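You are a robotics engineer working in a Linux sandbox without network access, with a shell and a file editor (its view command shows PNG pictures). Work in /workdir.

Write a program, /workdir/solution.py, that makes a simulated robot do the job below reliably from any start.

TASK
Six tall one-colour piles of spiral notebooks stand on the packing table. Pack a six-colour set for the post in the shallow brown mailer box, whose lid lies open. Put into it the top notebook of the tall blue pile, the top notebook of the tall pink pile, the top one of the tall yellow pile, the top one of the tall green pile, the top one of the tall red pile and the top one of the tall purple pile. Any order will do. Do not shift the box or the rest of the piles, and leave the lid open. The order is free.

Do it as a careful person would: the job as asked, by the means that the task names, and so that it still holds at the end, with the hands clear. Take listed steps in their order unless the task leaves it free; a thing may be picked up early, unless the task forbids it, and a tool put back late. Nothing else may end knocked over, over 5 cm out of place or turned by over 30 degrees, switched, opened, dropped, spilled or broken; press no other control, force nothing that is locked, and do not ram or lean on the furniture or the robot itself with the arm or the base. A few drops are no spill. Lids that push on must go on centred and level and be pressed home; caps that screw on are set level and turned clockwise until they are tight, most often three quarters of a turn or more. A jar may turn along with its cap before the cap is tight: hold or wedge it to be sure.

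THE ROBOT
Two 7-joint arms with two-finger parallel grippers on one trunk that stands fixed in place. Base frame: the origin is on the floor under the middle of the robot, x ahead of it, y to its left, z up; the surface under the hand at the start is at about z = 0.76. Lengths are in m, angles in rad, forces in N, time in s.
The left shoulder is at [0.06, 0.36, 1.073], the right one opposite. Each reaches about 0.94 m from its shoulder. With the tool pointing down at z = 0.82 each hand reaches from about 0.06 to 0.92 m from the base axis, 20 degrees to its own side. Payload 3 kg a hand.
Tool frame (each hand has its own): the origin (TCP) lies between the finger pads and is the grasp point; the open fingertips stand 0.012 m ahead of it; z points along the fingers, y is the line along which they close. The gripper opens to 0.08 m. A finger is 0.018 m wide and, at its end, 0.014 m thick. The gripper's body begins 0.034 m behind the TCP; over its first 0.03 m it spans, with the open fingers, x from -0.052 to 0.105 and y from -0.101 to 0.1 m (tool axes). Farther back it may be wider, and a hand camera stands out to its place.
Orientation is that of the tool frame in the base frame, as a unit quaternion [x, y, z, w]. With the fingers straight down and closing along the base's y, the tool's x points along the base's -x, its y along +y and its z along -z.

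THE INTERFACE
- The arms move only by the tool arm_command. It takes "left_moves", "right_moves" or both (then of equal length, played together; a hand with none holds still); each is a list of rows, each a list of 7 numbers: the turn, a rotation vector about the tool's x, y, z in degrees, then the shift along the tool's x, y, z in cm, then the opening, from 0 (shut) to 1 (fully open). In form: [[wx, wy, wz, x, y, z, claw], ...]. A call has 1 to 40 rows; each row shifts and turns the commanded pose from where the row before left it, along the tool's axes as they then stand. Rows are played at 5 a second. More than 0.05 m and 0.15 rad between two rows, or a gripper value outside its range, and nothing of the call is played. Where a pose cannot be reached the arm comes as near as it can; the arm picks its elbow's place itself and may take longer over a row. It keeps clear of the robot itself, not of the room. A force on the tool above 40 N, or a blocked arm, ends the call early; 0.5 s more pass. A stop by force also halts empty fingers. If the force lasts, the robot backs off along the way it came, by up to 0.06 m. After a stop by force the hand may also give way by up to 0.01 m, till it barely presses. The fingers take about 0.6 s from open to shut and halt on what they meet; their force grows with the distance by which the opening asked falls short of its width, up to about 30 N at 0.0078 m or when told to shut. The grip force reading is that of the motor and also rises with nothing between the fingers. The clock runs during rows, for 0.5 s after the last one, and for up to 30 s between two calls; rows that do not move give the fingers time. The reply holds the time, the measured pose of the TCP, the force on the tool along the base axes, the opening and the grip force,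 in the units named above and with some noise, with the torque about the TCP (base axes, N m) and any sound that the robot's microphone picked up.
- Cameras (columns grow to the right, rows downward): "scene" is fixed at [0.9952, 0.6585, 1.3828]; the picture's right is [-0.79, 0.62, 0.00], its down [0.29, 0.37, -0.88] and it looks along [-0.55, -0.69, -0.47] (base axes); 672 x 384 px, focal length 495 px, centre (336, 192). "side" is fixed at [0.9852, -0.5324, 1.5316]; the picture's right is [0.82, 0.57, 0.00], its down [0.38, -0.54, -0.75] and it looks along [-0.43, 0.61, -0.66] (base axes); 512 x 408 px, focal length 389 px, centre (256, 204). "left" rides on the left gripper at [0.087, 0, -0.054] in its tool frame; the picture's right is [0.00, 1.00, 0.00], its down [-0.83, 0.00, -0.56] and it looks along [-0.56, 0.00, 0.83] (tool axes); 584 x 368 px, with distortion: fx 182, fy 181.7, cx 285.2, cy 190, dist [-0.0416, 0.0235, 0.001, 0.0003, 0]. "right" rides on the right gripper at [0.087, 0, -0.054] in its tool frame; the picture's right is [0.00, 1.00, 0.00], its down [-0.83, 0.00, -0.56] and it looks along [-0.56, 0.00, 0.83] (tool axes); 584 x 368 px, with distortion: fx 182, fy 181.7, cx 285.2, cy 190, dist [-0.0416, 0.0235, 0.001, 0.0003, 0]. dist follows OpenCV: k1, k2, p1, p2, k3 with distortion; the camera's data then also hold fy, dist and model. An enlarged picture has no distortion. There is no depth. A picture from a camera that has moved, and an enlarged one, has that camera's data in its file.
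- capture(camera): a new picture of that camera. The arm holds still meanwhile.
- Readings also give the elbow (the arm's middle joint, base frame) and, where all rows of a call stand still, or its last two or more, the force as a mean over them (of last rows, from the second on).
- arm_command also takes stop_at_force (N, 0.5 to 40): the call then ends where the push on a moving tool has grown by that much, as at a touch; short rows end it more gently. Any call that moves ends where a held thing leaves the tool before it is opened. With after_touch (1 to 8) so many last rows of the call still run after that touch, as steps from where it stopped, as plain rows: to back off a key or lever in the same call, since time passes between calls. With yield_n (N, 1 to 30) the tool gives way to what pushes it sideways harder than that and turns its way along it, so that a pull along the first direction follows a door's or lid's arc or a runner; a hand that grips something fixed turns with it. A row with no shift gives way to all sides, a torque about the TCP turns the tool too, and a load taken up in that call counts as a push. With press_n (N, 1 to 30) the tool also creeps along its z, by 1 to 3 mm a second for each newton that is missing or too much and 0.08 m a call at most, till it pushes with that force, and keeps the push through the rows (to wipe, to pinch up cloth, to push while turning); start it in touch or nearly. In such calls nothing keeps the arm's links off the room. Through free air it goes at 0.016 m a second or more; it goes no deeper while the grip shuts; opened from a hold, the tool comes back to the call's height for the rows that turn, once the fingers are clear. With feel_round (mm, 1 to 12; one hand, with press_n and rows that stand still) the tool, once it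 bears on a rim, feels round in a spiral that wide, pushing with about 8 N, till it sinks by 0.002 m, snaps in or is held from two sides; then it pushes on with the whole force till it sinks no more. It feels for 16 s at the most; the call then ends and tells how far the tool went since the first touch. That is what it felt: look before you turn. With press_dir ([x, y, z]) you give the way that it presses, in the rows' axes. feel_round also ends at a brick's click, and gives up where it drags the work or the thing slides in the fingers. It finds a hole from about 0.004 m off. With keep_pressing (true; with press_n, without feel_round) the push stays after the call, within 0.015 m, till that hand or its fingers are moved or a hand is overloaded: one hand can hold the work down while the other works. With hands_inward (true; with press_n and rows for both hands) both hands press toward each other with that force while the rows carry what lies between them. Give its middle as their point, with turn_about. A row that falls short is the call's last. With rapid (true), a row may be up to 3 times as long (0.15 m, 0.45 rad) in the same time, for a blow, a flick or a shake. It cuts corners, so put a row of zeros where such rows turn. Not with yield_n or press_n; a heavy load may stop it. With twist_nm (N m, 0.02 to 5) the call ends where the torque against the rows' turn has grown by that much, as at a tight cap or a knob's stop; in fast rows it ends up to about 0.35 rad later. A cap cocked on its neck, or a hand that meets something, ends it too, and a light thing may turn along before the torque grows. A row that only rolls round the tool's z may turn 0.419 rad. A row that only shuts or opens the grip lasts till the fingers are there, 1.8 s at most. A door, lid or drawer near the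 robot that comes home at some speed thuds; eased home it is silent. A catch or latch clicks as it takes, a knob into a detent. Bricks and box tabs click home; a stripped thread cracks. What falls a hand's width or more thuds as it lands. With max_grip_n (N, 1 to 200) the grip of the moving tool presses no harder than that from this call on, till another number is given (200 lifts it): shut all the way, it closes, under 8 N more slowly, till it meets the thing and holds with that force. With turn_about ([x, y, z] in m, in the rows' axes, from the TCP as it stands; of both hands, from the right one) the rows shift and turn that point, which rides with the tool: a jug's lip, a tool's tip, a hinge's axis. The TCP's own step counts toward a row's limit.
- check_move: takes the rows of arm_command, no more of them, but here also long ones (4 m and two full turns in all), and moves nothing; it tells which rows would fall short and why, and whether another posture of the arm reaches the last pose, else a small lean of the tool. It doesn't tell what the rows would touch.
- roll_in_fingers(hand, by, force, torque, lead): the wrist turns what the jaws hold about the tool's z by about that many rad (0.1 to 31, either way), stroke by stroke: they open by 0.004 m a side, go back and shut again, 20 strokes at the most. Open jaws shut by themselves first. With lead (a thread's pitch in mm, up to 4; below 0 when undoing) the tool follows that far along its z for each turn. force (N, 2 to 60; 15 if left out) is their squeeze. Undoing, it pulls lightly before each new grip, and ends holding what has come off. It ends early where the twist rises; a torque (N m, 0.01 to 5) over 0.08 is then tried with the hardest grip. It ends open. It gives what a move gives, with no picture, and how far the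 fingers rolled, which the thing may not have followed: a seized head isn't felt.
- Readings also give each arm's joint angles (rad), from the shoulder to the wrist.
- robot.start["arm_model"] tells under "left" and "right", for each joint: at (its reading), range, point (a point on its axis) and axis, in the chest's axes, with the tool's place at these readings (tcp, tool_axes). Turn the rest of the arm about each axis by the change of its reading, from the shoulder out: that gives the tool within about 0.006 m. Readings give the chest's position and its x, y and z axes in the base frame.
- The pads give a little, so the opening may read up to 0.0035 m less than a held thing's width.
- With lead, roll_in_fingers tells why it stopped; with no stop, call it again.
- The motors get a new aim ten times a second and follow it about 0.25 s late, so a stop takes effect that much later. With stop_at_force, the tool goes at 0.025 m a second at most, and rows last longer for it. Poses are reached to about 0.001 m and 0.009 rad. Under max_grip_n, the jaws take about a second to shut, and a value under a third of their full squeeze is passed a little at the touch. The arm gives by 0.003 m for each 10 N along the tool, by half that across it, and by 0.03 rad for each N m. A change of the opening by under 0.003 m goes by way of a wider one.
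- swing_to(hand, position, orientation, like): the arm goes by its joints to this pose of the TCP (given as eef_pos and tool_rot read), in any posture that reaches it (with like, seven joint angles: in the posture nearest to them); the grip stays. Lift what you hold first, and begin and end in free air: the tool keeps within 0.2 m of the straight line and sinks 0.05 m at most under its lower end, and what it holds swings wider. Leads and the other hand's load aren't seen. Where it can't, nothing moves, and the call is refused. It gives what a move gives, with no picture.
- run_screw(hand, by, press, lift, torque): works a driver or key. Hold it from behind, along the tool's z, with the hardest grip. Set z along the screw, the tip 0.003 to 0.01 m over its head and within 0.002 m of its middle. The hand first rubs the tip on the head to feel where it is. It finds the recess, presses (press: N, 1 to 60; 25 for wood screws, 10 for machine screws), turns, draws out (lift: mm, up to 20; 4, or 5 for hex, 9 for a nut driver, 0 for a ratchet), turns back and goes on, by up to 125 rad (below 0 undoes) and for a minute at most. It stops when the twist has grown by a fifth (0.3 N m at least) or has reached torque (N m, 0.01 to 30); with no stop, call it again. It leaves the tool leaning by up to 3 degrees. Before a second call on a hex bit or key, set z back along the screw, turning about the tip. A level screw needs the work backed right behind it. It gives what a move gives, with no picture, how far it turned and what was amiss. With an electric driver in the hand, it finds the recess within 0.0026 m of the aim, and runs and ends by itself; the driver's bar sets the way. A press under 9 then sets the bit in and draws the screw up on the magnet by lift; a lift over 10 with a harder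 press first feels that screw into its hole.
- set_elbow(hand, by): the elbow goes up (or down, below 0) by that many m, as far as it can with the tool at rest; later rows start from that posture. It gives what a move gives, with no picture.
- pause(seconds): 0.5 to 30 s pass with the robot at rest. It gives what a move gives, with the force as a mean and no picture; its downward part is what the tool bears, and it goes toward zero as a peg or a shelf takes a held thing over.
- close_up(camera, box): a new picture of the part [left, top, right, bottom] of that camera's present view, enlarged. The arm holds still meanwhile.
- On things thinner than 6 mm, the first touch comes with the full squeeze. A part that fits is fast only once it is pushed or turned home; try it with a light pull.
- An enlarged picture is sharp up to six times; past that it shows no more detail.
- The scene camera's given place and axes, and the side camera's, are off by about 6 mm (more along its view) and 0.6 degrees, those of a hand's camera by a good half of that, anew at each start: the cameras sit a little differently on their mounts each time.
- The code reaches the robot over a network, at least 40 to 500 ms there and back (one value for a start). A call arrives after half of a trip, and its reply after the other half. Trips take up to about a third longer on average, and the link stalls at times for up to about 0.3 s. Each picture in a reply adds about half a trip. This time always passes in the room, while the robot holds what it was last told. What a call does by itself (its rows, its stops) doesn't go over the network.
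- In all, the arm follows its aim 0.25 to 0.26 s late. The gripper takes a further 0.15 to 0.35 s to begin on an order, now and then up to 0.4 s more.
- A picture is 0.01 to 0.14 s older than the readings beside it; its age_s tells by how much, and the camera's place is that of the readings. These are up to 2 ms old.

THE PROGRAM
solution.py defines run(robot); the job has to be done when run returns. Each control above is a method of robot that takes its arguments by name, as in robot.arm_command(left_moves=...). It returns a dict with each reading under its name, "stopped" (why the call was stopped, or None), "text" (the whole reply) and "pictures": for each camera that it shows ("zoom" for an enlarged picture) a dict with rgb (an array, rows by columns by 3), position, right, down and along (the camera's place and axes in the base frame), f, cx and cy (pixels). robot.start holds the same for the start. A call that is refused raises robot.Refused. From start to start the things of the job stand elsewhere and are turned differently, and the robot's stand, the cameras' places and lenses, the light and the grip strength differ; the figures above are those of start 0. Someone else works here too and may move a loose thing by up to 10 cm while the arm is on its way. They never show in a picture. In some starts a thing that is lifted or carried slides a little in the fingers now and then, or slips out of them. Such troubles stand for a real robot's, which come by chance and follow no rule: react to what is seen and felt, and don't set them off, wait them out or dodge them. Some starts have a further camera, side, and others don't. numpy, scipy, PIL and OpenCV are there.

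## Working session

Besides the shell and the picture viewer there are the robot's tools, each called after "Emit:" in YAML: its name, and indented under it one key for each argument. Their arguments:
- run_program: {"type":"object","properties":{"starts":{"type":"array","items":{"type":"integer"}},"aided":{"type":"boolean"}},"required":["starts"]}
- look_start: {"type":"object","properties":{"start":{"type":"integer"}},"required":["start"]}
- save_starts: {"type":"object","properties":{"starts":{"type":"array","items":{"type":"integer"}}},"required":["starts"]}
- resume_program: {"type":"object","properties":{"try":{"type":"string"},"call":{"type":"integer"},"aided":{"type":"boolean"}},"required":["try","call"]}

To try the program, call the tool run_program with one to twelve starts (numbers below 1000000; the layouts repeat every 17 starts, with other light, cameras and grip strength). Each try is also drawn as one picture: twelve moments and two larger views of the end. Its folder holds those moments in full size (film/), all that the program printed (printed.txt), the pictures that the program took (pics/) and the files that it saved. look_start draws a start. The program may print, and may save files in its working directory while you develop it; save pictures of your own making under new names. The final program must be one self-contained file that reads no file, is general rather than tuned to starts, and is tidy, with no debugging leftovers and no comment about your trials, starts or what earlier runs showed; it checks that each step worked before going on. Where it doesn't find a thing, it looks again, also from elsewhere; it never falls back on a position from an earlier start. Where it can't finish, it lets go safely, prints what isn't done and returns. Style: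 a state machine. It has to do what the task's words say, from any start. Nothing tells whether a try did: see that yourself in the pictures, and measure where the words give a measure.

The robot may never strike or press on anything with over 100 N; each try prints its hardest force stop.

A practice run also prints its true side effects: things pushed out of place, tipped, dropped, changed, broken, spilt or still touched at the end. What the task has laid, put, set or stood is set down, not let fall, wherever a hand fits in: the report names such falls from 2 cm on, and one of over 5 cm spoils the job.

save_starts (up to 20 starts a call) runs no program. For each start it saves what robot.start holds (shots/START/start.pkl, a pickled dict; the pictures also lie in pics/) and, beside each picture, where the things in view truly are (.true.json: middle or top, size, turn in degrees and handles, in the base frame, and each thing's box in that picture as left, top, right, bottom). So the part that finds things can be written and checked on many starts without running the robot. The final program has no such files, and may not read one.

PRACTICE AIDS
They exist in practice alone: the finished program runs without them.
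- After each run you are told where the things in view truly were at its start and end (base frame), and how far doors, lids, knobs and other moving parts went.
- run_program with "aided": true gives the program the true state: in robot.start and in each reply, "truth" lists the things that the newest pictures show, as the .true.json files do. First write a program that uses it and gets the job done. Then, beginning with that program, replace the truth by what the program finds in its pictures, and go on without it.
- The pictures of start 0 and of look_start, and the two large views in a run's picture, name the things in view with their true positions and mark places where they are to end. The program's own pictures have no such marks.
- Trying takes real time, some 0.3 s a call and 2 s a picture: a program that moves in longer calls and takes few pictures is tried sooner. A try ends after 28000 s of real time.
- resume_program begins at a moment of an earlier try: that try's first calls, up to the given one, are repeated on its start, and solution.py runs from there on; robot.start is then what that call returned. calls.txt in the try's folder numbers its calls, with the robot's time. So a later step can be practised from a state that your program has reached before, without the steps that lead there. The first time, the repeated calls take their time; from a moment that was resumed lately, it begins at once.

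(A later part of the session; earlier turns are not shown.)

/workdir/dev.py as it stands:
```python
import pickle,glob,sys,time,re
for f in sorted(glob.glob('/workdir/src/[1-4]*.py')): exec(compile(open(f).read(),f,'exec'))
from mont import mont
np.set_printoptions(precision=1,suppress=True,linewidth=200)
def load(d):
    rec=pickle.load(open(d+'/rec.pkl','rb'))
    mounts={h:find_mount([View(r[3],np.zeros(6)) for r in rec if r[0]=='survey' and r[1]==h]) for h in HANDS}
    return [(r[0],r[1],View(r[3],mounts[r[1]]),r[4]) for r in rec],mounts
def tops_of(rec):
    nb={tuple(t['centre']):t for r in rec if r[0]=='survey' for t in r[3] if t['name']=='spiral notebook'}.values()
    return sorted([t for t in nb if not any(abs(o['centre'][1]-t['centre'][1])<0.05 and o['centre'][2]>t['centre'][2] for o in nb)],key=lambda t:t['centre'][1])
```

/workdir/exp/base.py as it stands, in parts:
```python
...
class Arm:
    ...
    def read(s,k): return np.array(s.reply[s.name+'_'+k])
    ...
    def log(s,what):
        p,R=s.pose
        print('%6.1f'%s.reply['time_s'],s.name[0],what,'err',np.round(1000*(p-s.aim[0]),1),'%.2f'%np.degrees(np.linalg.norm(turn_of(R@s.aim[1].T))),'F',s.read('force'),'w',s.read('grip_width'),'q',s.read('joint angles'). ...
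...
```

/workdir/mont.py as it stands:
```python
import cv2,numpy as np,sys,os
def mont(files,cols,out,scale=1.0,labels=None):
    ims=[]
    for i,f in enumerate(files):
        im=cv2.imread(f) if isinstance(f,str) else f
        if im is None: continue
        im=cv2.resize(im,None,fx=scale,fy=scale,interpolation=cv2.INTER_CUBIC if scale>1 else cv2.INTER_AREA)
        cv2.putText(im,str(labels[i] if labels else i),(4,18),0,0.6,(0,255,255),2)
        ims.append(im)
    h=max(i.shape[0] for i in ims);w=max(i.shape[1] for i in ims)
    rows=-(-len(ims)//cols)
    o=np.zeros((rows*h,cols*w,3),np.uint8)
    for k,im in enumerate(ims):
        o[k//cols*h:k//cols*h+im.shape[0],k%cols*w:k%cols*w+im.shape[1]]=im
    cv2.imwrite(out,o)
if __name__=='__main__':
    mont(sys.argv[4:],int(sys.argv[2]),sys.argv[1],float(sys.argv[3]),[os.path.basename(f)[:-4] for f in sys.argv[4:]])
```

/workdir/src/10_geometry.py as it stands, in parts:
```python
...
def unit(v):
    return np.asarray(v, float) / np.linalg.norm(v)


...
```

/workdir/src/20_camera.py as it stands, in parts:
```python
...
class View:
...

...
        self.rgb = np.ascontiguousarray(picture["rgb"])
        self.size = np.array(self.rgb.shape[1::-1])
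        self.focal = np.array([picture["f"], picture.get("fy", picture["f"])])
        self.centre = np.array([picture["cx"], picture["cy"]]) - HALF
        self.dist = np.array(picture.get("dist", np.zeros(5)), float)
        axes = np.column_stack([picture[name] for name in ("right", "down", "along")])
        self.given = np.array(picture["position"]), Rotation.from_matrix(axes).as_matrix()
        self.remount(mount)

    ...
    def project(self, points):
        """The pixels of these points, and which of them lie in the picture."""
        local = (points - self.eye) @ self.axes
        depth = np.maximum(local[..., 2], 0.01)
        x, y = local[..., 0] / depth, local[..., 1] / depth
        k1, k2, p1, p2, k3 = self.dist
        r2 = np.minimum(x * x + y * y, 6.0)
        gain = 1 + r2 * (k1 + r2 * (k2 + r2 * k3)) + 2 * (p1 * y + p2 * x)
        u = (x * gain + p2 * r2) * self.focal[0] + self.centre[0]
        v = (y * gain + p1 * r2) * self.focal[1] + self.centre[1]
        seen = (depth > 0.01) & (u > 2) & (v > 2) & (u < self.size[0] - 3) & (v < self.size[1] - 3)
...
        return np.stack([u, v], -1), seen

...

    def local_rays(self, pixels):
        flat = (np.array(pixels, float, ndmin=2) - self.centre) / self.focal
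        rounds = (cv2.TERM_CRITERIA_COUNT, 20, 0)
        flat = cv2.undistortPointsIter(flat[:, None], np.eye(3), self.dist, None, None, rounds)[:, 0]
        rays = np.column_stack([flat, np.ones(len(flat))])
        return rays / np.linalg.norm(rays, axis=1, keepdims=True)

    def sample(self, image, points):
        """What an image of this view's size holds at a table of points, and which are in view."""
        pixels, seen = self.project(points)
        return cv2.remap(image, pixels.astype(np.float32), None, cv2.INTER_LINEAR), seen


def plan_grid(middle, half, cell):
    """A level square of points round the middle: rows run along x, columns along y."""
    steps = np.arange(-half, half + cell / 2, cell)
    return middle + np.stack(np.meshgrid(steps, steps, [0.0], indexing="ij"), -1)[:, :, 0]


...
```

```bash
cd /workdir && python3 - <<'E'
s=open('src/20_camera.py').read()
s=s.replace('''        return np.stack([u, v], -1), seen
''','''        if self.jaws is not None:
            seen &= ~self.behind_fingers(x, y)
        return np.stack([u, v], -1), seen

    def behind_fingers(self, x, y):
        across = abs(x) - 5.0 * self.jaws
        return (y > 0.78) | ((y > 0.3) & (across > 0.6 * y - 0.38) & (across > -0.1) & (across < 1.4 * y - 0.18))
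''').replace("def __init__(self, picture, mount):\n","def __init__(self, picture, mount, jaws=0.08):\n        self.jaws = jaws\n")
open('src/20_camera.py','w').write(s)
E
cat > src/30_books.py <<'E'


TABLE = 0.76
BOOK_LENGTH, COVER_WIDTH, BOOK_THICKNESS = 0.125, 0.0726, 0.008
HUES = {"blue": (192, 220), "pink": (313, 346), "yellow": (42, 68),
        "green": (125, 160), "red": (347, 370), "purple": (265, 311)}


def tint(view, colour):
    """For each pixel, from 0 to 1, how surely it has this cover's colour."""
    hue, saturation, value = cv2.split(cv2.cvtColor(view.rgb.astype(np.float32) / 255, cv2.COLOR_RGB2HSV))
    low, high = HUES[colour]
    pale = 0.5 if colour == "yellow" else 0.3
    sure = np.clip((saturation - pale) / 0.18, 0, 1) * np.clip((value - 0.12) / 0.1, 0, 1)
    return cv2.GaussianBlur(sure * ((hue - low) % 360 < high - low), (0, 0), 0.7)


def climb(score, start, spread, rounds=14, crowd=200):
    """A random search for the peak of a score that takes a whole batch of guesses."""
    rng = np.random.default_rng(0)
    best, scatter = np.array(start, float), np.diag(np.square(spread))
    for _ in range(rounds):
        steps = rng.multivariate_normal(0 * best, scatter, crowd)
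        good = steps[np.argsort(-score(best + steps))[: crowd // 10]]
        best, scatter = best + good.mean(0), 0.25 * scatter + 0.75 * good.T @ good / len(good)
    return best, float(score(best[None])[0])


def placed(points, poses):
    """Points of a thing at each of its poses: x, y, z, heading and, if given, pitch and roll."""
    angles = np.zeros((len(poses), 3))
    angles[:, : poses.shape[1] - 3] = poses[:, 3:]
    return poses[:, None, :3] + points @ Rotation.from_euler("ZYX", angles).as_matrix().transpose(0, 2, 1)


def cover_outline(out):
    """Points this far outside the cover's near end, its two sides and its far end."""
    run, one = np.linspace(-0.94, 0.94, 12), np.ones(12)
    x, y = BOOK_LENGTH / 2, COVER_WIDTH / 2
    sides = [(-(x + out) * one, y * run), (x * run, (y + out) * one),
             (x * run, -(y + out) * one), ((x + out) * one, y * run)]
    return np.vstack([np.column_stack([a, b, 0 * one]) for a, b in sides])


def cover_score(views, colour, margins):
    """Scores cover poses by the colour inside the outline and its lack just outside."""
    tints = [tint(view, colour) for view in views]
    edge = np.where(cover_outline(0)[:, 0] < -0.04, 3.0, 1.0)
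    edge /= edge.sum() * len(margins)
    points = np.vstack([cover_outline(sign * m) for sign in (-1, 1) for m in margins] + [cover_outline(-0.018)])
    weights = np.concatenate([sign * edge for sign in (1, -1) for _ in margins] + [np.full(48, 0.7 / 48)])

    def score(poses):
        world = placed(points, poses)
        total, count = 0, 0
        for view, image in zip(views, tints):
            values, seen = view.sample(image, world)
            total = total + ((2 * values - 1) * seen) @ weights
            count = count + seen @ abs(weights)
        return total / np.maximum(count, 1.8 * abs(weights).sum())

    return score


def find_cover(views, colour, low, high):
    """The pose of the best cover of this colour between two heights, and its score."""
    heights = np.arange(low, high, 0.008)
    guesses = []
    for view in views:
        _, _, stats, middles = cv2.connectedComponentsWithStats(
            cv2.erode((tint(view, colour) > 0.5).astype(np.uint8), np.ones((3, 3))))
        for blob in np.argsort(-stats[1:, 4])[:6] + 1:
            ray = view.axes @ view.local_rays(middles[blob])[0]
            if stats[blob, 4] > 25 and ray[2] < -0.2:
                guesses += [(*(view.eye + ray * (z - view.eye[2]) / ray[2]), heading)
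                            for z in heights for heading in (-0.8, 0, 0.8, 1.57)]
    if not guesses:
        return None, 0.0
    fit = cover_score(views, colour, (0.003, 0.008))

    def score(poses):
        return fit(poses) - 20 * abs(poses[:, 2] - np.clip(poses[:, 2], low, high))

    guesses = np.array(guesses)
    guesses = guesses[np.argsort(-score(guesses))]
    found = []
    while len(guesses) and len(found) < 3:
        found.append(climb(score, guesses[0], (0.012, 0.012, 0.012, 0.25), 9, 150))
        guesses = guesses[np.linalg.norm(guesses[:, :3] - guesses[0, :3], axis=1) > 0.04]
    return max(found, key=lambda f: f[1])


def fit_cover(views, colour, pose):
    """The exact pose, with pitch and roll, of a cover that lies about there, and its score."""
    pose, _ = climb(cover_score(views, colour, (0.002, 0.005, 0.01)), pose[:4], (0.01, 0.008, 0.008, 0.1), 10, 400)
    fit = cover_score(views, colour, (0.0005, 0.0015, 0.003))
    return climb(lambda poses: fit(poses) - 3 * (poses[:, 4:] ** 2).sum(1),
                 (*pose, 0, 0), (0.002, 0.002, 0.002, 0.02, 0.02, 0.03), 20)
E
cat > t3.py <<'E'
exec(open('dev.py').read())
ims=[]
for d in sorted(glob.glob('runs/00[56]_*')):
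    rec,m=load(d); tops=tops_of(rec); print(d)
    for i,col in enumerate(HUES):
        true=np.array(tops[i]['centre'])+[0,0.0047,0.004]; t=time.time()
        sv=[r[2] for r in rec if r[0]=='survey']
        p,s=find_cover(sv[:3]+sv[5:8],col,0.85,1.02); t1=time.time()
        vs=[r[2] for r in rec if r[0]=='inspect%d'%i]
        q,s2=fit_cover(vs,col,p)
        print('  %6s'%col,1000*(p[:3]-true),'%5.1f %.2f'%(np.degrees(p[3]),s),'|',1000*(q[:3]-true),np.degrees(q[3:]),'%.2f'%s2,'%.1f %.1f'%(t1-t,time.time()-t1))
E
sed -i '/print((abs(misses/d' src/20_camera.py; OMP_NUM_THREADS=1 python3 t3.py
```

```text
runs/005_start2
    blue [ 0.  -1.  -0.5]  -0.3 0.75 | [-4.4 -4.   2.1] [ 0.1 -0.2  1.2] 0.81 0.3 0.2
    pink [-1.5 -0.7  2.9]  -0.3 0.70 | [-5.  -4.9  3.8] [-0.1  0.   0.3] 0.81 0.2 0.2
  yellow [-0.4 -1.3  2.6]  -0.4 0.72 | [-5.2 -4.7  3.5] [0.3 0.1 3.2] 0.76 0.2 0.2
   green [ 1.  -0.1  0.1]   0.6 0.79 | [ 0.6  0.5 -0.4] [-0.3  0.2 -4.8] 0.83 0.2 0.2
     red [-2.  -0.4  2.9]   0.8 0.67 | [ 0.3 -0.4  0.5] [-0.6  0.7 -2.6] 0.83 0.3 0.2
  purple [ 0.9 -0.9  0.4]   0.2 0.75 | [ 0.4 -0.3  0.7] [-0.4 -0.4 -2.7] 0.83 0.2 0.2
runs/006_start0
    blue [0.9 0.5 3.1]  -0.1 0.76 | [ 0.6 -1.4  0.5] [ 0.1 -0.5  0.7] 0.75 0.3 0.2
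    pink [-0.  -0.9  3.6]  -0.5 0.74 | [-1.5 -5.   0.7] [ 3.4 -0.2  1.2] 0.80 0.2 0.2
  yellow [ 2.6 -0.6  4. ]   0.3 0.80 | [ 0.6 -0.7  0.1] [1.5 0.1 4.4] 0.68 0.2 0.2
   green [ 1.9 -1.5  2.1]   1.1 0.82 | [ 0.6 -1.5 -0.8] [-0.  -0.3 -3.4] 0.77 0.2 0.2
     red [-1.5 -4.5  5.8]   0.1 0.71 | [-0.  -2.7  0.4] [-0.5  0.6 -2.6] 0.83 0.2 0.2
  purple [ 1.8 -4.1  2.6]   0.2 0.76 | [ 0.3 -2.   0.9] [-0.2 -0.8 -2.3] 0.83 0.2 0.2
runs/006_start1
    blue [0.1 0.8 2.7]   0.1 0.73 | [-0.9 -2.   0.8] [-0.1 -0.8  0.6] 0.78 0.3 0.2
    pink [-1.9  1.3  5.4]   0.2 0.73 | [-1.5 -2.1  1.4] [ 0.4 -0.1  0.2] 0.81 0.2 0.2
  yellow [-0.6 -0.1  5.9]  -0.3 0.74 | [-1.5 -2.5  1.2] [ 0.4 -0.4  3.1] 0.83 0.2 0.2
   green [ 0.8 -0.2  1.9]   2.0 0.79 | [ 0.9 -0.3 -0.1] [-0.4  0.3 -5.2] 0.82 0.2 0.2
     red [-2.2 -2.9  4.2]  -0.1 0.74 | [ 1.  -1.8  0.1] [-0.5  0.5 -3.3] 0.81 0.2 0.2
  purple [ 1.7 -0.5  0.2]   1.4 0.78 | [ 1.1 -0.6  1.3] [-0.6 -0.6 -2.7] 0.83 0.2 0.2
runs/006_start16
    blue [-1.2  0.   0.5]  -0.1 0.76 | [-0.3 -2.2 -1.3] [0.4 0.1 1.6] 0.75 0.3 0.2
    pink [-2.3 -3.2  1.8]   0.1 0.74 | [-0.8 -1.6 -1.1] [0.3 0.  1.4] 0.80 0.2 0.2
  yellow [-2.1 -1.8  3.5]  -1.1 0.76 | [-0.6 -2.1 -0.9] [0.6 0.2 3.9] 0.81 0.2 0.2
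   green [0.1 0.7 0.8]   2.1 0.82 | [-1.4 -0.7 -1.1] [-0.3  0.2 -4.9] 0.81 0.2 0.2
     red [-4.8 -2.5  5.5]   0.6 0.77 | [-1.5 -2.3 -0.4] [-0.4  0.4 -3.3] 0.81 0.2 0.2
  purple [ 0.6 -2.5  0.9]   1.0 0.77 | [-1.3 -1.1  0.9] [-0.3 -0.8 -2.7] 0.82 0.2 0.2
runs/006_start3
    blue [ 0.8 -0.3  2.1]   0.2 0.77 | [ 1.1 -3.2  1.6] [0.7 0.1 1. ] 0.81 0.3 0.2
    pink [-0.5 -1.7  5.3]  -0.6 0.73 | [ 0.8 -3.6  2.7] [0.4 0.5 0.6] 0.81 0.2 0.2
  yellow [ 3.  -1.9  1.9]   0.2 0.77 | [ 1.2 -3.5  1.8] [0.8 0.4 3.8] 0.81 0.2 0.2
   green [2.9 0.3 1.1]   0.8 0.81 | [-0.5 -0.3  2.8] [ 0.2  0.4 -3.5] 0.78 0.2 0.2
     red [-3.  -3.2  7. ]   2.1 0.69 | [-1.2 -1.6  4.3] [0.5 0.7 0.2] 0.77 0.3 0.2
  purple [4.9 1.2 0. ]   1.1 0.73 | [-0.6 -1.   4. ] [ 0.3 -0.3 -0.9] 0.80 0.2 0.2
runs/006_start4
    blue [ 0.1 -0.1  0.5]  -0.2 0.76 | [ 2.4 -2.2 -0.1] [0.8 0.1 0.9] 0.81 0.3 0.2
    pink [-0.7 -1.4  3.1]  -0.1 0.76 | [ 2.2 -2.6  1.1] [0.3 0.5 0.2] 0.82 0.2 0.2
  yellow [ 1.  -1.   3.1]   0.3 0.74 | [ 2.5 -3.5  0.6] [0.4 0.6 3.4] 0.77 0.2 0.2
   green [ 1.4 -0.1 -0.2]   1.2 0.80 | [-0.6  1.1 -0.9] [-0.2  0.3 -4.7] 0.81 0.2 0.2
     red [-2.9 -3.5  4.3]   0.6 0.71 | [-1.2  0.5  0.2] [-0.5  0.8 -2.6] 0.83 0.2 0.2
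  purple [ 1.4 -0.7 -0.1]   0.9 0.74 | [-0.8  1.   0.5] [-0.3 -0.5 -2.4] 0.84 0.2 0.2
runs/006_start5
    blue [-0.6 -0.2  1.9]  -0.3 0.75 | [-1.1 -2.5  0.9] [ 0.7 -0.1  1.1] 0.81 0.3 0.2
    pink [-1.4 -1.1  4.5]   0.0 0.77 | [-1.4 -2.5  1.9] [0.3 0.2 0.7] 0.81 0.2 0.2
  yellow [ 0.1 -1.1  4.5]  -0.5 0.74 | [-1.1 -2.4  1.2] [0.8 0.1 3.8] 0.81 0.2 0.2
   green [ 1.6 -1.1  1.9]   0.9 0.82 | [ 0.7  0.5 -0.5] [-0.5  0.3 -4.8] 0.82 0.2 0.2
     red [-1.6 -3.5  4.6]   0.4 0.73 | [ 0.5 -0.6  0.4] [-0.5  0.6 -2.6] 0.83 0.2 0.2
  purple [ 2.5 -1.3  0.7]   0.7 0.76 | [ 0.8 -0.1  0.8] [-0.4 -0.8 -2.5] 0.84 0.2 0.2
runs/006_start6
    blue [-0.3 -0.2  1.3]  -0.3 0.75 | [-0.  -2.2 -0.4] [ 0.6 -0.1  1.8] 0.76 0.3 0.2
    pink [-0.5 -1.4  2.1]  -0.2 0.73 | [-0.4 -2.8  1.3] [0.2 0.1 0.4] 0.79 0.3 0.2
  yellow [-0.3 -1.1  3.1]   0.2 0.73 | [-0.6 -3.1  0.8] [0.6 0.  3.1] 0.79 0.3 0.2
   green [ 0.9 -1.1  0.8]   1.0 0.79 | [ 0.8 -0.6 -0.4] [-0.5  0.4 -5.2] 0.83 0.2 0.2
     red [-0.9 -3.7  3. ]   0.8 0.73 | [ 1.  -1.9 -0.3] [-0.4  0.5 -3.2] 0.82 0.2 0.2
  purple [ 1.4 -1.1 -0.8]   0.8 0.76 | [ 0.9 -1.   0.7] [-0.4 -0.5 -2.7] 0.83 0.2 0.2
runs/006_start7
    blue [-1.3  2.5  2.2]  -0.4 0.74 | [ 3.  -1.5 -1.6] [ 0.3 -0.3  2.4] 0.69 0.3 0.2
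    pink [-1.  -0.6  1.8]  -0.4 0.73 | [ 2.3 -0.8 -0.8] [0.4 0.4 1.6] 0.78 0.3 0.2
  yellow [ 0.2 -0.7  3.3]  -0.8 0.75 | [ 2.2 -1.9 -0.6] [0.7 0.2 3.7] 0.77 0.3 0.2
   green [ 0.  -0.2  2.4]   0.6 0.79 | [-2.4  0.2  0.3] [-0.6  0.2 -5.1] 0.81 0.3 0.2
     red [-2.1 -1.9  4.2]  -0.2 0.73 | [-2.1 -1.7  0.4] [-0.5  0.3 -3. ] 0.81 0.2 0.2
  purple [ 0.4 -0.8  1.2]   1.1 0.77 | [-2.3 -0.4  1.4] [-0.3 -0.7 -2.7] 0.83 0.2 0.2
```

```bash
cd /workdir && cat > src/40_box.py <<'E'


BOX_HALF = np.array([0.13, 0.09])
BOX_WALL = 0.003
RIM = TABLE + 0.064
LID_RISE = 0.045


def edge_field(rgb, blur):
    """Each pixel's edge, as a vector with twice its normal's angle and a length below one."""
    light = np.log(cv2.GaussianBlur(rgb.astype(np.float32), (0, 0), blur) + 25)
    mixed = cv2.transform(light, np.array([[0.33, 0.33, 0.33], [2.0, -2.0, 0.0], [0.5, 0.5, -1.0]]))
    du, dv = (cv2.Scharr(mixed, cv2.CV_32F, *order, scale=blur / 32) for order in ((1, 0), (0, 1)))
    field = np.dstack([(du * du - dv * dv).sum(2), (2 * du * dv).sum(2)])
    strength = np.sqrt(np.linalg.norm(field, axis=2, keepdims=True))
    return field / (strength * (strength + 0.04) + 1e-9)


def box_edges():
    """Points on the edges of box and lid, their directions, and the side they show to."""
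    x, y = BOX_HALF
    lines = []
    for s in (1, -1):
        lines += [((-x, s * y, RIM), (x, s * y, RIM), (0, 0, 1)),
                  ((s * x, -y, RIM), (s * x, y, RIM), (0, 0, 1)),
                  ((-x, s * y, TABLE), (x, s * y, TABLE), (0, s, -0.1)),
                  ((-x, s * y, TABLE), (-x, s * y, RIM), (0, s, -0.1)),
                  ((x, s * y, TABLE), (x, s * y, RIM), (0.7, 0.7 * s, 0)),
                  ((-x, s * y, RIM), (-2.5 * x, s * y, RIM + 0.75 * LID_RISE), (0, 0, 1))]
    lines.append(((x, -y, TABLE), (x, y, TABLE), (1, 0, -0.1)))
    rows = []
    for a, b, side in np.array(lines):
        count = round(np.linalg.norm(b - a) / 0.016)
        rows += [(a + (b - a) * (k + 0.5) / count, unit(b - a), side) for k in range(count)]
    return np.array(rows).transpose(1, 0, 2)


def box_score(views, reach):
    """Scores box poses (x, y, heading away from the lid) by the edges within reach pixels."""
    fields = [cv2.GaussianBlur(edge_field(view.rgb, 0.8), (0, 0), reach) for view in views]
    points, directions, sides = box_edges()

    def score(poses):
        poses = np.insert(poses, 2, 0.0, axis=1)
        world, ahead = placed(points, poses), placed(points + 0.002 * directions, poses)
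        facing = placed(points + sides, poses) - world
        total, count = 0, 0
        for view, field in zip(views, fields):
            values, seen = view.sample(field, world)
            seen &= (facing * (view.eye - world)).sum(2) > 0
            du, dv = np.moveaxis(view.project(ahead)[0] - view.project(world)[0], 2, 0)
            along = (values[..., 0] * (dv * dv - du * du) - values[..., 1] * 2 * du * dv) / (du * du + dv * dv + 1e-9)
            total, count = total + (along * seen).sum(1), count + seen.sum(1)
        return total / (count + 10 * len(views))

    return score


def rim_guesses(views, middle, half):
    """Box poses near the middle whose rim would lie on edges in a plan at the rim's height."""
    cell = 0.004
    grid = plan_grid(np.array([*middle, RIM]), half + 0.16, cell)
    field = np.zeros((*grid.shape[:2], 2), np.float32)
    for view in views:
        plan, seen = view.sample(cv2.GaussianBlur(view.rgb, (0, 0), 0.7), grid)
        field += edge_field(plan, 1.0) * cv2.erode(seen.astype(np.uint8), np.ones((5, 5)))[..., None]
    centre = (len(grid) - 1) / 2
    long, short = np.round(BOX_HALF / cell).astype(int)
    found = []
    for heading in np.radians(np.arange(0, 180, 2.0)):
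        spin = cv2.getRotationMatrix2D((centre, centre), -np.degrees(heading), 1.0)
        along = field @ np.float32([np.cos(2 * heading), -np.sin(2 * heading)])
        along = cv2.warpAffine(along, spin, along.shape)
        walls, ends = cv2.blur(along, (1, 2 * long + 1)), cv2.blur(-along, (2 * short + 1, 1))
        parts = [np.roll(walls, s * short, 1) for s in (1, -1)] + [np.roll(ends, s * long, 0) for s in (1, -1)]
        _, value, _, peak = cv2.minMaxLoc(np.sqrt(np.maximum(parts, 0.01)).sum(0))
        column, row = cv2.invertAffineTransform(spin) @ (*peak, 1)
        found.append((value, *(grid[0, 0, :2] + cell * np.array([row, column])), heading))
    found = np.array(sorted(found, reverse=True))[:, 1:]
    return np.vstack([found, found + (0, 0, np.pi)])


def fit_box(views, pose):
    """The exact pose of a box that stands about there, and its score."""
    pose, _ = climb(box_score(views, 2.5), pose, (0.006, 0.006, 0.03), 5, 80)
    return climb(box_score(views, 0.6), pose, (0.0015, 0.0015, 0.008), 7, 60)


def find_box(views, middle, half):
    guesses = rim_guesses(views, middle, half)
    guesses = guesses[np.argsort(-box_score(views, 2.0)(guesses))]
    found = []
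    while len(guesses) and len(found) < 3:
        found.append(fit_box(views, guesses[0]))
        guesses = guesses[np.linalg.norm((guesses - guesses[0]) * (1, 1, 0.1), axis=1) > 0.02]
    global FOUND; FOUND=found
    return max(found, key=lambda f: f[1])
E
cat > t4.py <<'E'
exec(open('dev.py').read())
def tb(tr):
    b=[t for t in tr if t['name']=='mailer box']
    return np.array([*b[0]['centre'][:2],np.radians(b[0]['yaw'])]) if b else None
def err(p,t): return np.array([*1000*(p-t)[:2],(np.degrees(p[2]-t[2])+180)%360-180])
def second(): return max([f[1] for f in FOUND if abs(err(f[0],true)).max()>10]+[0])
for d in sorted(glob.glob('runs/00[56]_*')):
    rec,m=load(d); print(d)
    sv=[r[2] for r in rec if r[0]=='survey']; true=tb(rec[0][3]); t=time.time()
    for vs in (sv[:3]+sv[5:8],sv[:1],sv[5:6]):
        p,s=find_box(vs,(0.5,0),0.5); print('  ',err(p,true),'%.2f/%.2f %.1fs'%(s,second(),time.time()-t),end=''); t=time.time()
    print()
    for tag in('boxhigh','boxlow'):
        for r in rec:
            if r[0]==tag:
                true=tb(r[3]); p,s=find_box([r[2]],true[:2]+0.05,0.15); print(' ',err(p,true),'%.2f/%.2f'%(s,second()),end='')
        print()
E
OMP_NUM_THREADS=1 python3 t4.py
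```

```text
runs/005_start2
   [-2.7  0.2  0.2] 0.54/0.37 1.0s   [-5.3 -0.6 -0.3] 0.63/0.45 0.3s   [-1.7  0.1 -0.2] 0.58/0.35 0.3s
  [-2.6 -6.4 -0.5] 0.54/0.47  [-5.9 -2.  -0.3] 0.61/0.54  [-4.5 -3.1 -0.2] 0.56/0.51  [-0.8  0.6 -0.9] 0.61/0.46  [-0.4  0.7  0.1] 0.61/0.48  [-0.8  1.2  0.1] 0.61/0.46
  [16.3  4.1  3.1] 0.36/0.36  [  -6.8    1.9 -179.2] 0.46/0.46  [-42.1 -66.1  89.7] 0.46/0.46  [ 0.3 -0.2 -0.8] 0.42/0.37  [ 0.3  0.1 -0. ] 0.48/0.44  [-0.5  2.4  1.1] 0.54/0.41
runs/006_start0
   [-0.8  0.5 -0.4] 0.58/0.41 1.0s   [-2.2 -0.1  0.3] 0.58/0.42 0.3s   [ 0.4 -2.2 -0.1] 0.56/0.39 0.3s
  [-0.2  0.8 -0.4] 0.60/0.59  [ 3.4 -2.7 -0.3] 0.61/0.40  [-1.   1.7 -0.1] 0.62/0.48  [ 2.6 -2.8  0.7] 0.60/0.40  [-1.4  2.6  0.6] 0.62/0.48  [ 1.8 -3.  -0.1] 0.59/0.54
  [  0.3   0.2 179.3] 0.57/0.57  [ 1.1 -0.9 -1.1] 0.57/0.47  [ 0.5  1.8 -0.6] 0.50/0.44  [ 2.2 -1.8  1. ] 0.59/0.58  [-1.5  2.9  0.6] 0.60/0.56  [ 1.1 -1.4 -0.1] 0.59/0.56
runs/006_start1
   [ 0.9  0.1 -0.3] 0.59/0.44 1.0s   [-0.1  0.8  0.1] 0.59/0.43 0.3s   [-0.2  1.9  0.4] 0.64/0.52 0.3s
  [-137.7 -222.3 -178. ] 0.45/0.45  [1.6 0.7 0.6] 0.58/0.51  [0.4 0.7 0.6] 0.57/0.39  [-0.2  0.9  0.2] 0.63/0.52  [-0.9  0.4 -0.2] 0.61/0.49  [-0.8  0.5 -0.1] 0.62/0.50
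  [ -0.4  -2.3 179.8] 0.58/0.58  [   3.1    2.4 -179.1] 0.48/0.48  [ 0.7  0.7 -0.1] 0.54/0.48  [  -1.3    1.2 -179.2] 0.55/0.55  [-1.3  0.6 -0. ] 0.56/0.51  [-0.9  0.5  0.2] 0.54/0.50
runs/006_start16
   [-1.7  0.5 -0.1] 0.55/0.35 1.0s   [-2.5  2.7  0.3] 0.59/0.34 0.3s   [-254.9  -71.5 -170.9] 0.32/0.32 0.3s
  [-4.2  1.5  0.3] 0.60/0.38  [-1.3  2.2 -0. ] 0.57/0.43  [-1.1  1.8 -0.1] 0.57/0.43  [-254.5  -65.4 -179.2] 0.46/0.46  [  -0.4   -0.5 -179.6] 0.50/0.50  [-215.1  -47.1 -178.1] 0.42/0.42
  [-4.2  1.7 -0.7] 0.51/0.37  [-1.2  1.2 -0.3] 0.49/0.37  [-1.3  2.2  0.1] 0.46/0.35  [ -3.5  -0.3 180. ] 0.53/0.53  [ 2.3  2.  -0.5] 0.51/0.50  [-4.  -0.  -0.6] 0.55/0.54
runs/006_start3
   [-0.2  0.4 -0.4] 0.58/0.38 1.0s   [ 0.8  1.2 -0.2] 0.60/0.34 0.3s   [-0.9  0.5 -0.3] 0.61/0.42 0.3s
  [-2.  -1.   0.1] 0.59/0.39  [-0.7  1.3  0.4] 0.60/0.48  [-2.3 -2.   0.5] 0.58/0.42  [ -75.8  -69.6 -179.6] 0.44/0.44  [-3.1  3.   0.1] 0.55/0.37  [-0.8  4.8  0.2] 0.59/0.48
  [-0.8 -1.3  0.4] 0.57/0.46  [2.2 0.5 0.2] 0.50/0.43  [ 0.2 -2.4  0. ] 0.55/0.51  [   0.5   -0.3 -179.5] 0.48/0.48  [-0.9  1.1  0. ] 0.53/0.46  [ 1.8  3.2 -0.2] 0.47/0.42
runs/006_start4
   [-2.  -0.3 -0.4] 0.56/0.39 1.0s   [-2.   0.1 -0.8] 0.57/0.42 0.3s   [-4.1 -1.2 -0.7] 0.61/0.41 0.3s
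  [-3.1  1.3  0.1] 0.56/0.37  [-2.4  0.3 -0.3] 0.60/0.49  [-2.3 -0.6  0.3] 0.56/0.50  [-0.1  1.6 -0.1] 0.60/0.54  [-1.4  2.2  0.1] 0.57/0.51  [-0.   2.2 -0.2] 0.59/0.54
  [-2.1  1.8  0.1] 0.53/0.50  [-1.7  0.6 -0.3] 0.51/0.46  [-1.9  0.9  0.2] 0.53/0.50  [   0.7    2.7 -179.7] 0.54/0.54  [ 1.6 -4.5  0.1] 0.48/0.46  [0.6 2.5 0.2] 0.54/0.54
runs/006_start5
   [-2.  -0.5  0.1] 0.58/0.40 1.1s   [-1.3 -2.1 -0.1] 0.58/0.42 0.3s   [-0.2 -1.4  0.1] 0.64/0.40 0.3s
  [-1.2 -2.   0.2] 0.64/0.51  [-1.5 -1.4 -0.1] 0.58/0.54  [-4.4  0.8 -0.7] 0.61/0.58  [-1.1  0.4 -0.5] 0.60/0.52  [-0.1  0.6 -0.2] 0.60/0.53  [ 0.  -0.2 -0.4] 0.63/0.51
  [ -12.1  -13.4 -177.6] 0.38/0.38  [311.1 195.6 132.9] 0.43/0.43  [ -4.8   2.  179.9] 0.52/0.52  [-0.6  0.7 -0.1] 0.57/0.47  [-0.5  0.5  0.3] 0.56/0.50  [-0.1  0.2 -0.4] 0.55/0.52
runs/006_start6
   [-0.9 -1.7  0. ] 0.54/0.37 1.0s   [-3.7  0.3 -0.3] 0.56/0.40 0.3s   [-0.4 -0.9  0. ] 0.62/0.43 0.3s
  [-0.2  0.3  0.7] 0.53/0.38  [ 0.3 -0.5 -0.6] 0.59/0.48  [ 0.1 -1.   0.2] 0.54/0.37  [-2.   1.2 -0.3] 0.59/0.53  [-1.9  1.2 -0.2] 0.57/0.48  [-1.7  1.4 -0.1] 0.57/0.53
  [-0.   0.1  1. ] 0.51/0.39  [ 1.1 -0.2 -0.5] 0.51/0.41  [0.5 0.3 0.3] 0.52/0.43  [ -1.9   3.  179.9] 0.53/0.53  [  -2.     1.5 -179.9] 0.51/0.51  [  -1.6    3.1 -179.9] 0.54/0.54
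runs/006_start7
   [-0.7  0.8  0.6] 0.58/0.38 1.0s   [-0.6  0.7  0.5] 0.63/0.42 0.3s   [ 0.1 -0.   0.6] 0.61/0.45 0.3s
  [2.1 1.4 0.8] 0.62/0.48  [-0.8 -1.2  0.8] 0.61/0.49  [-0.9 -0.5  1. ] 0.60/0.49  [-1.8 -0.8  0.5] 0.65/0.59  [-1.1 -1.1  0.4] 0.52/0.49  [-2.3 -0.6  0.3] 0.64/0.59
  [ 1.3 -0.5  0.6] 0.49/0.47  [-1.1 -2.2  0.2] 0.56/0.46  [ 0.1 -1.2  0.5] 0.55/0.54  [ -91.6  -62.2 -178.9] 0.47/0.47  [-2.4 -0.1  0.5] 0.58/0.56  [-4.5 -0.6 -0.1] 0.59/0.47
```

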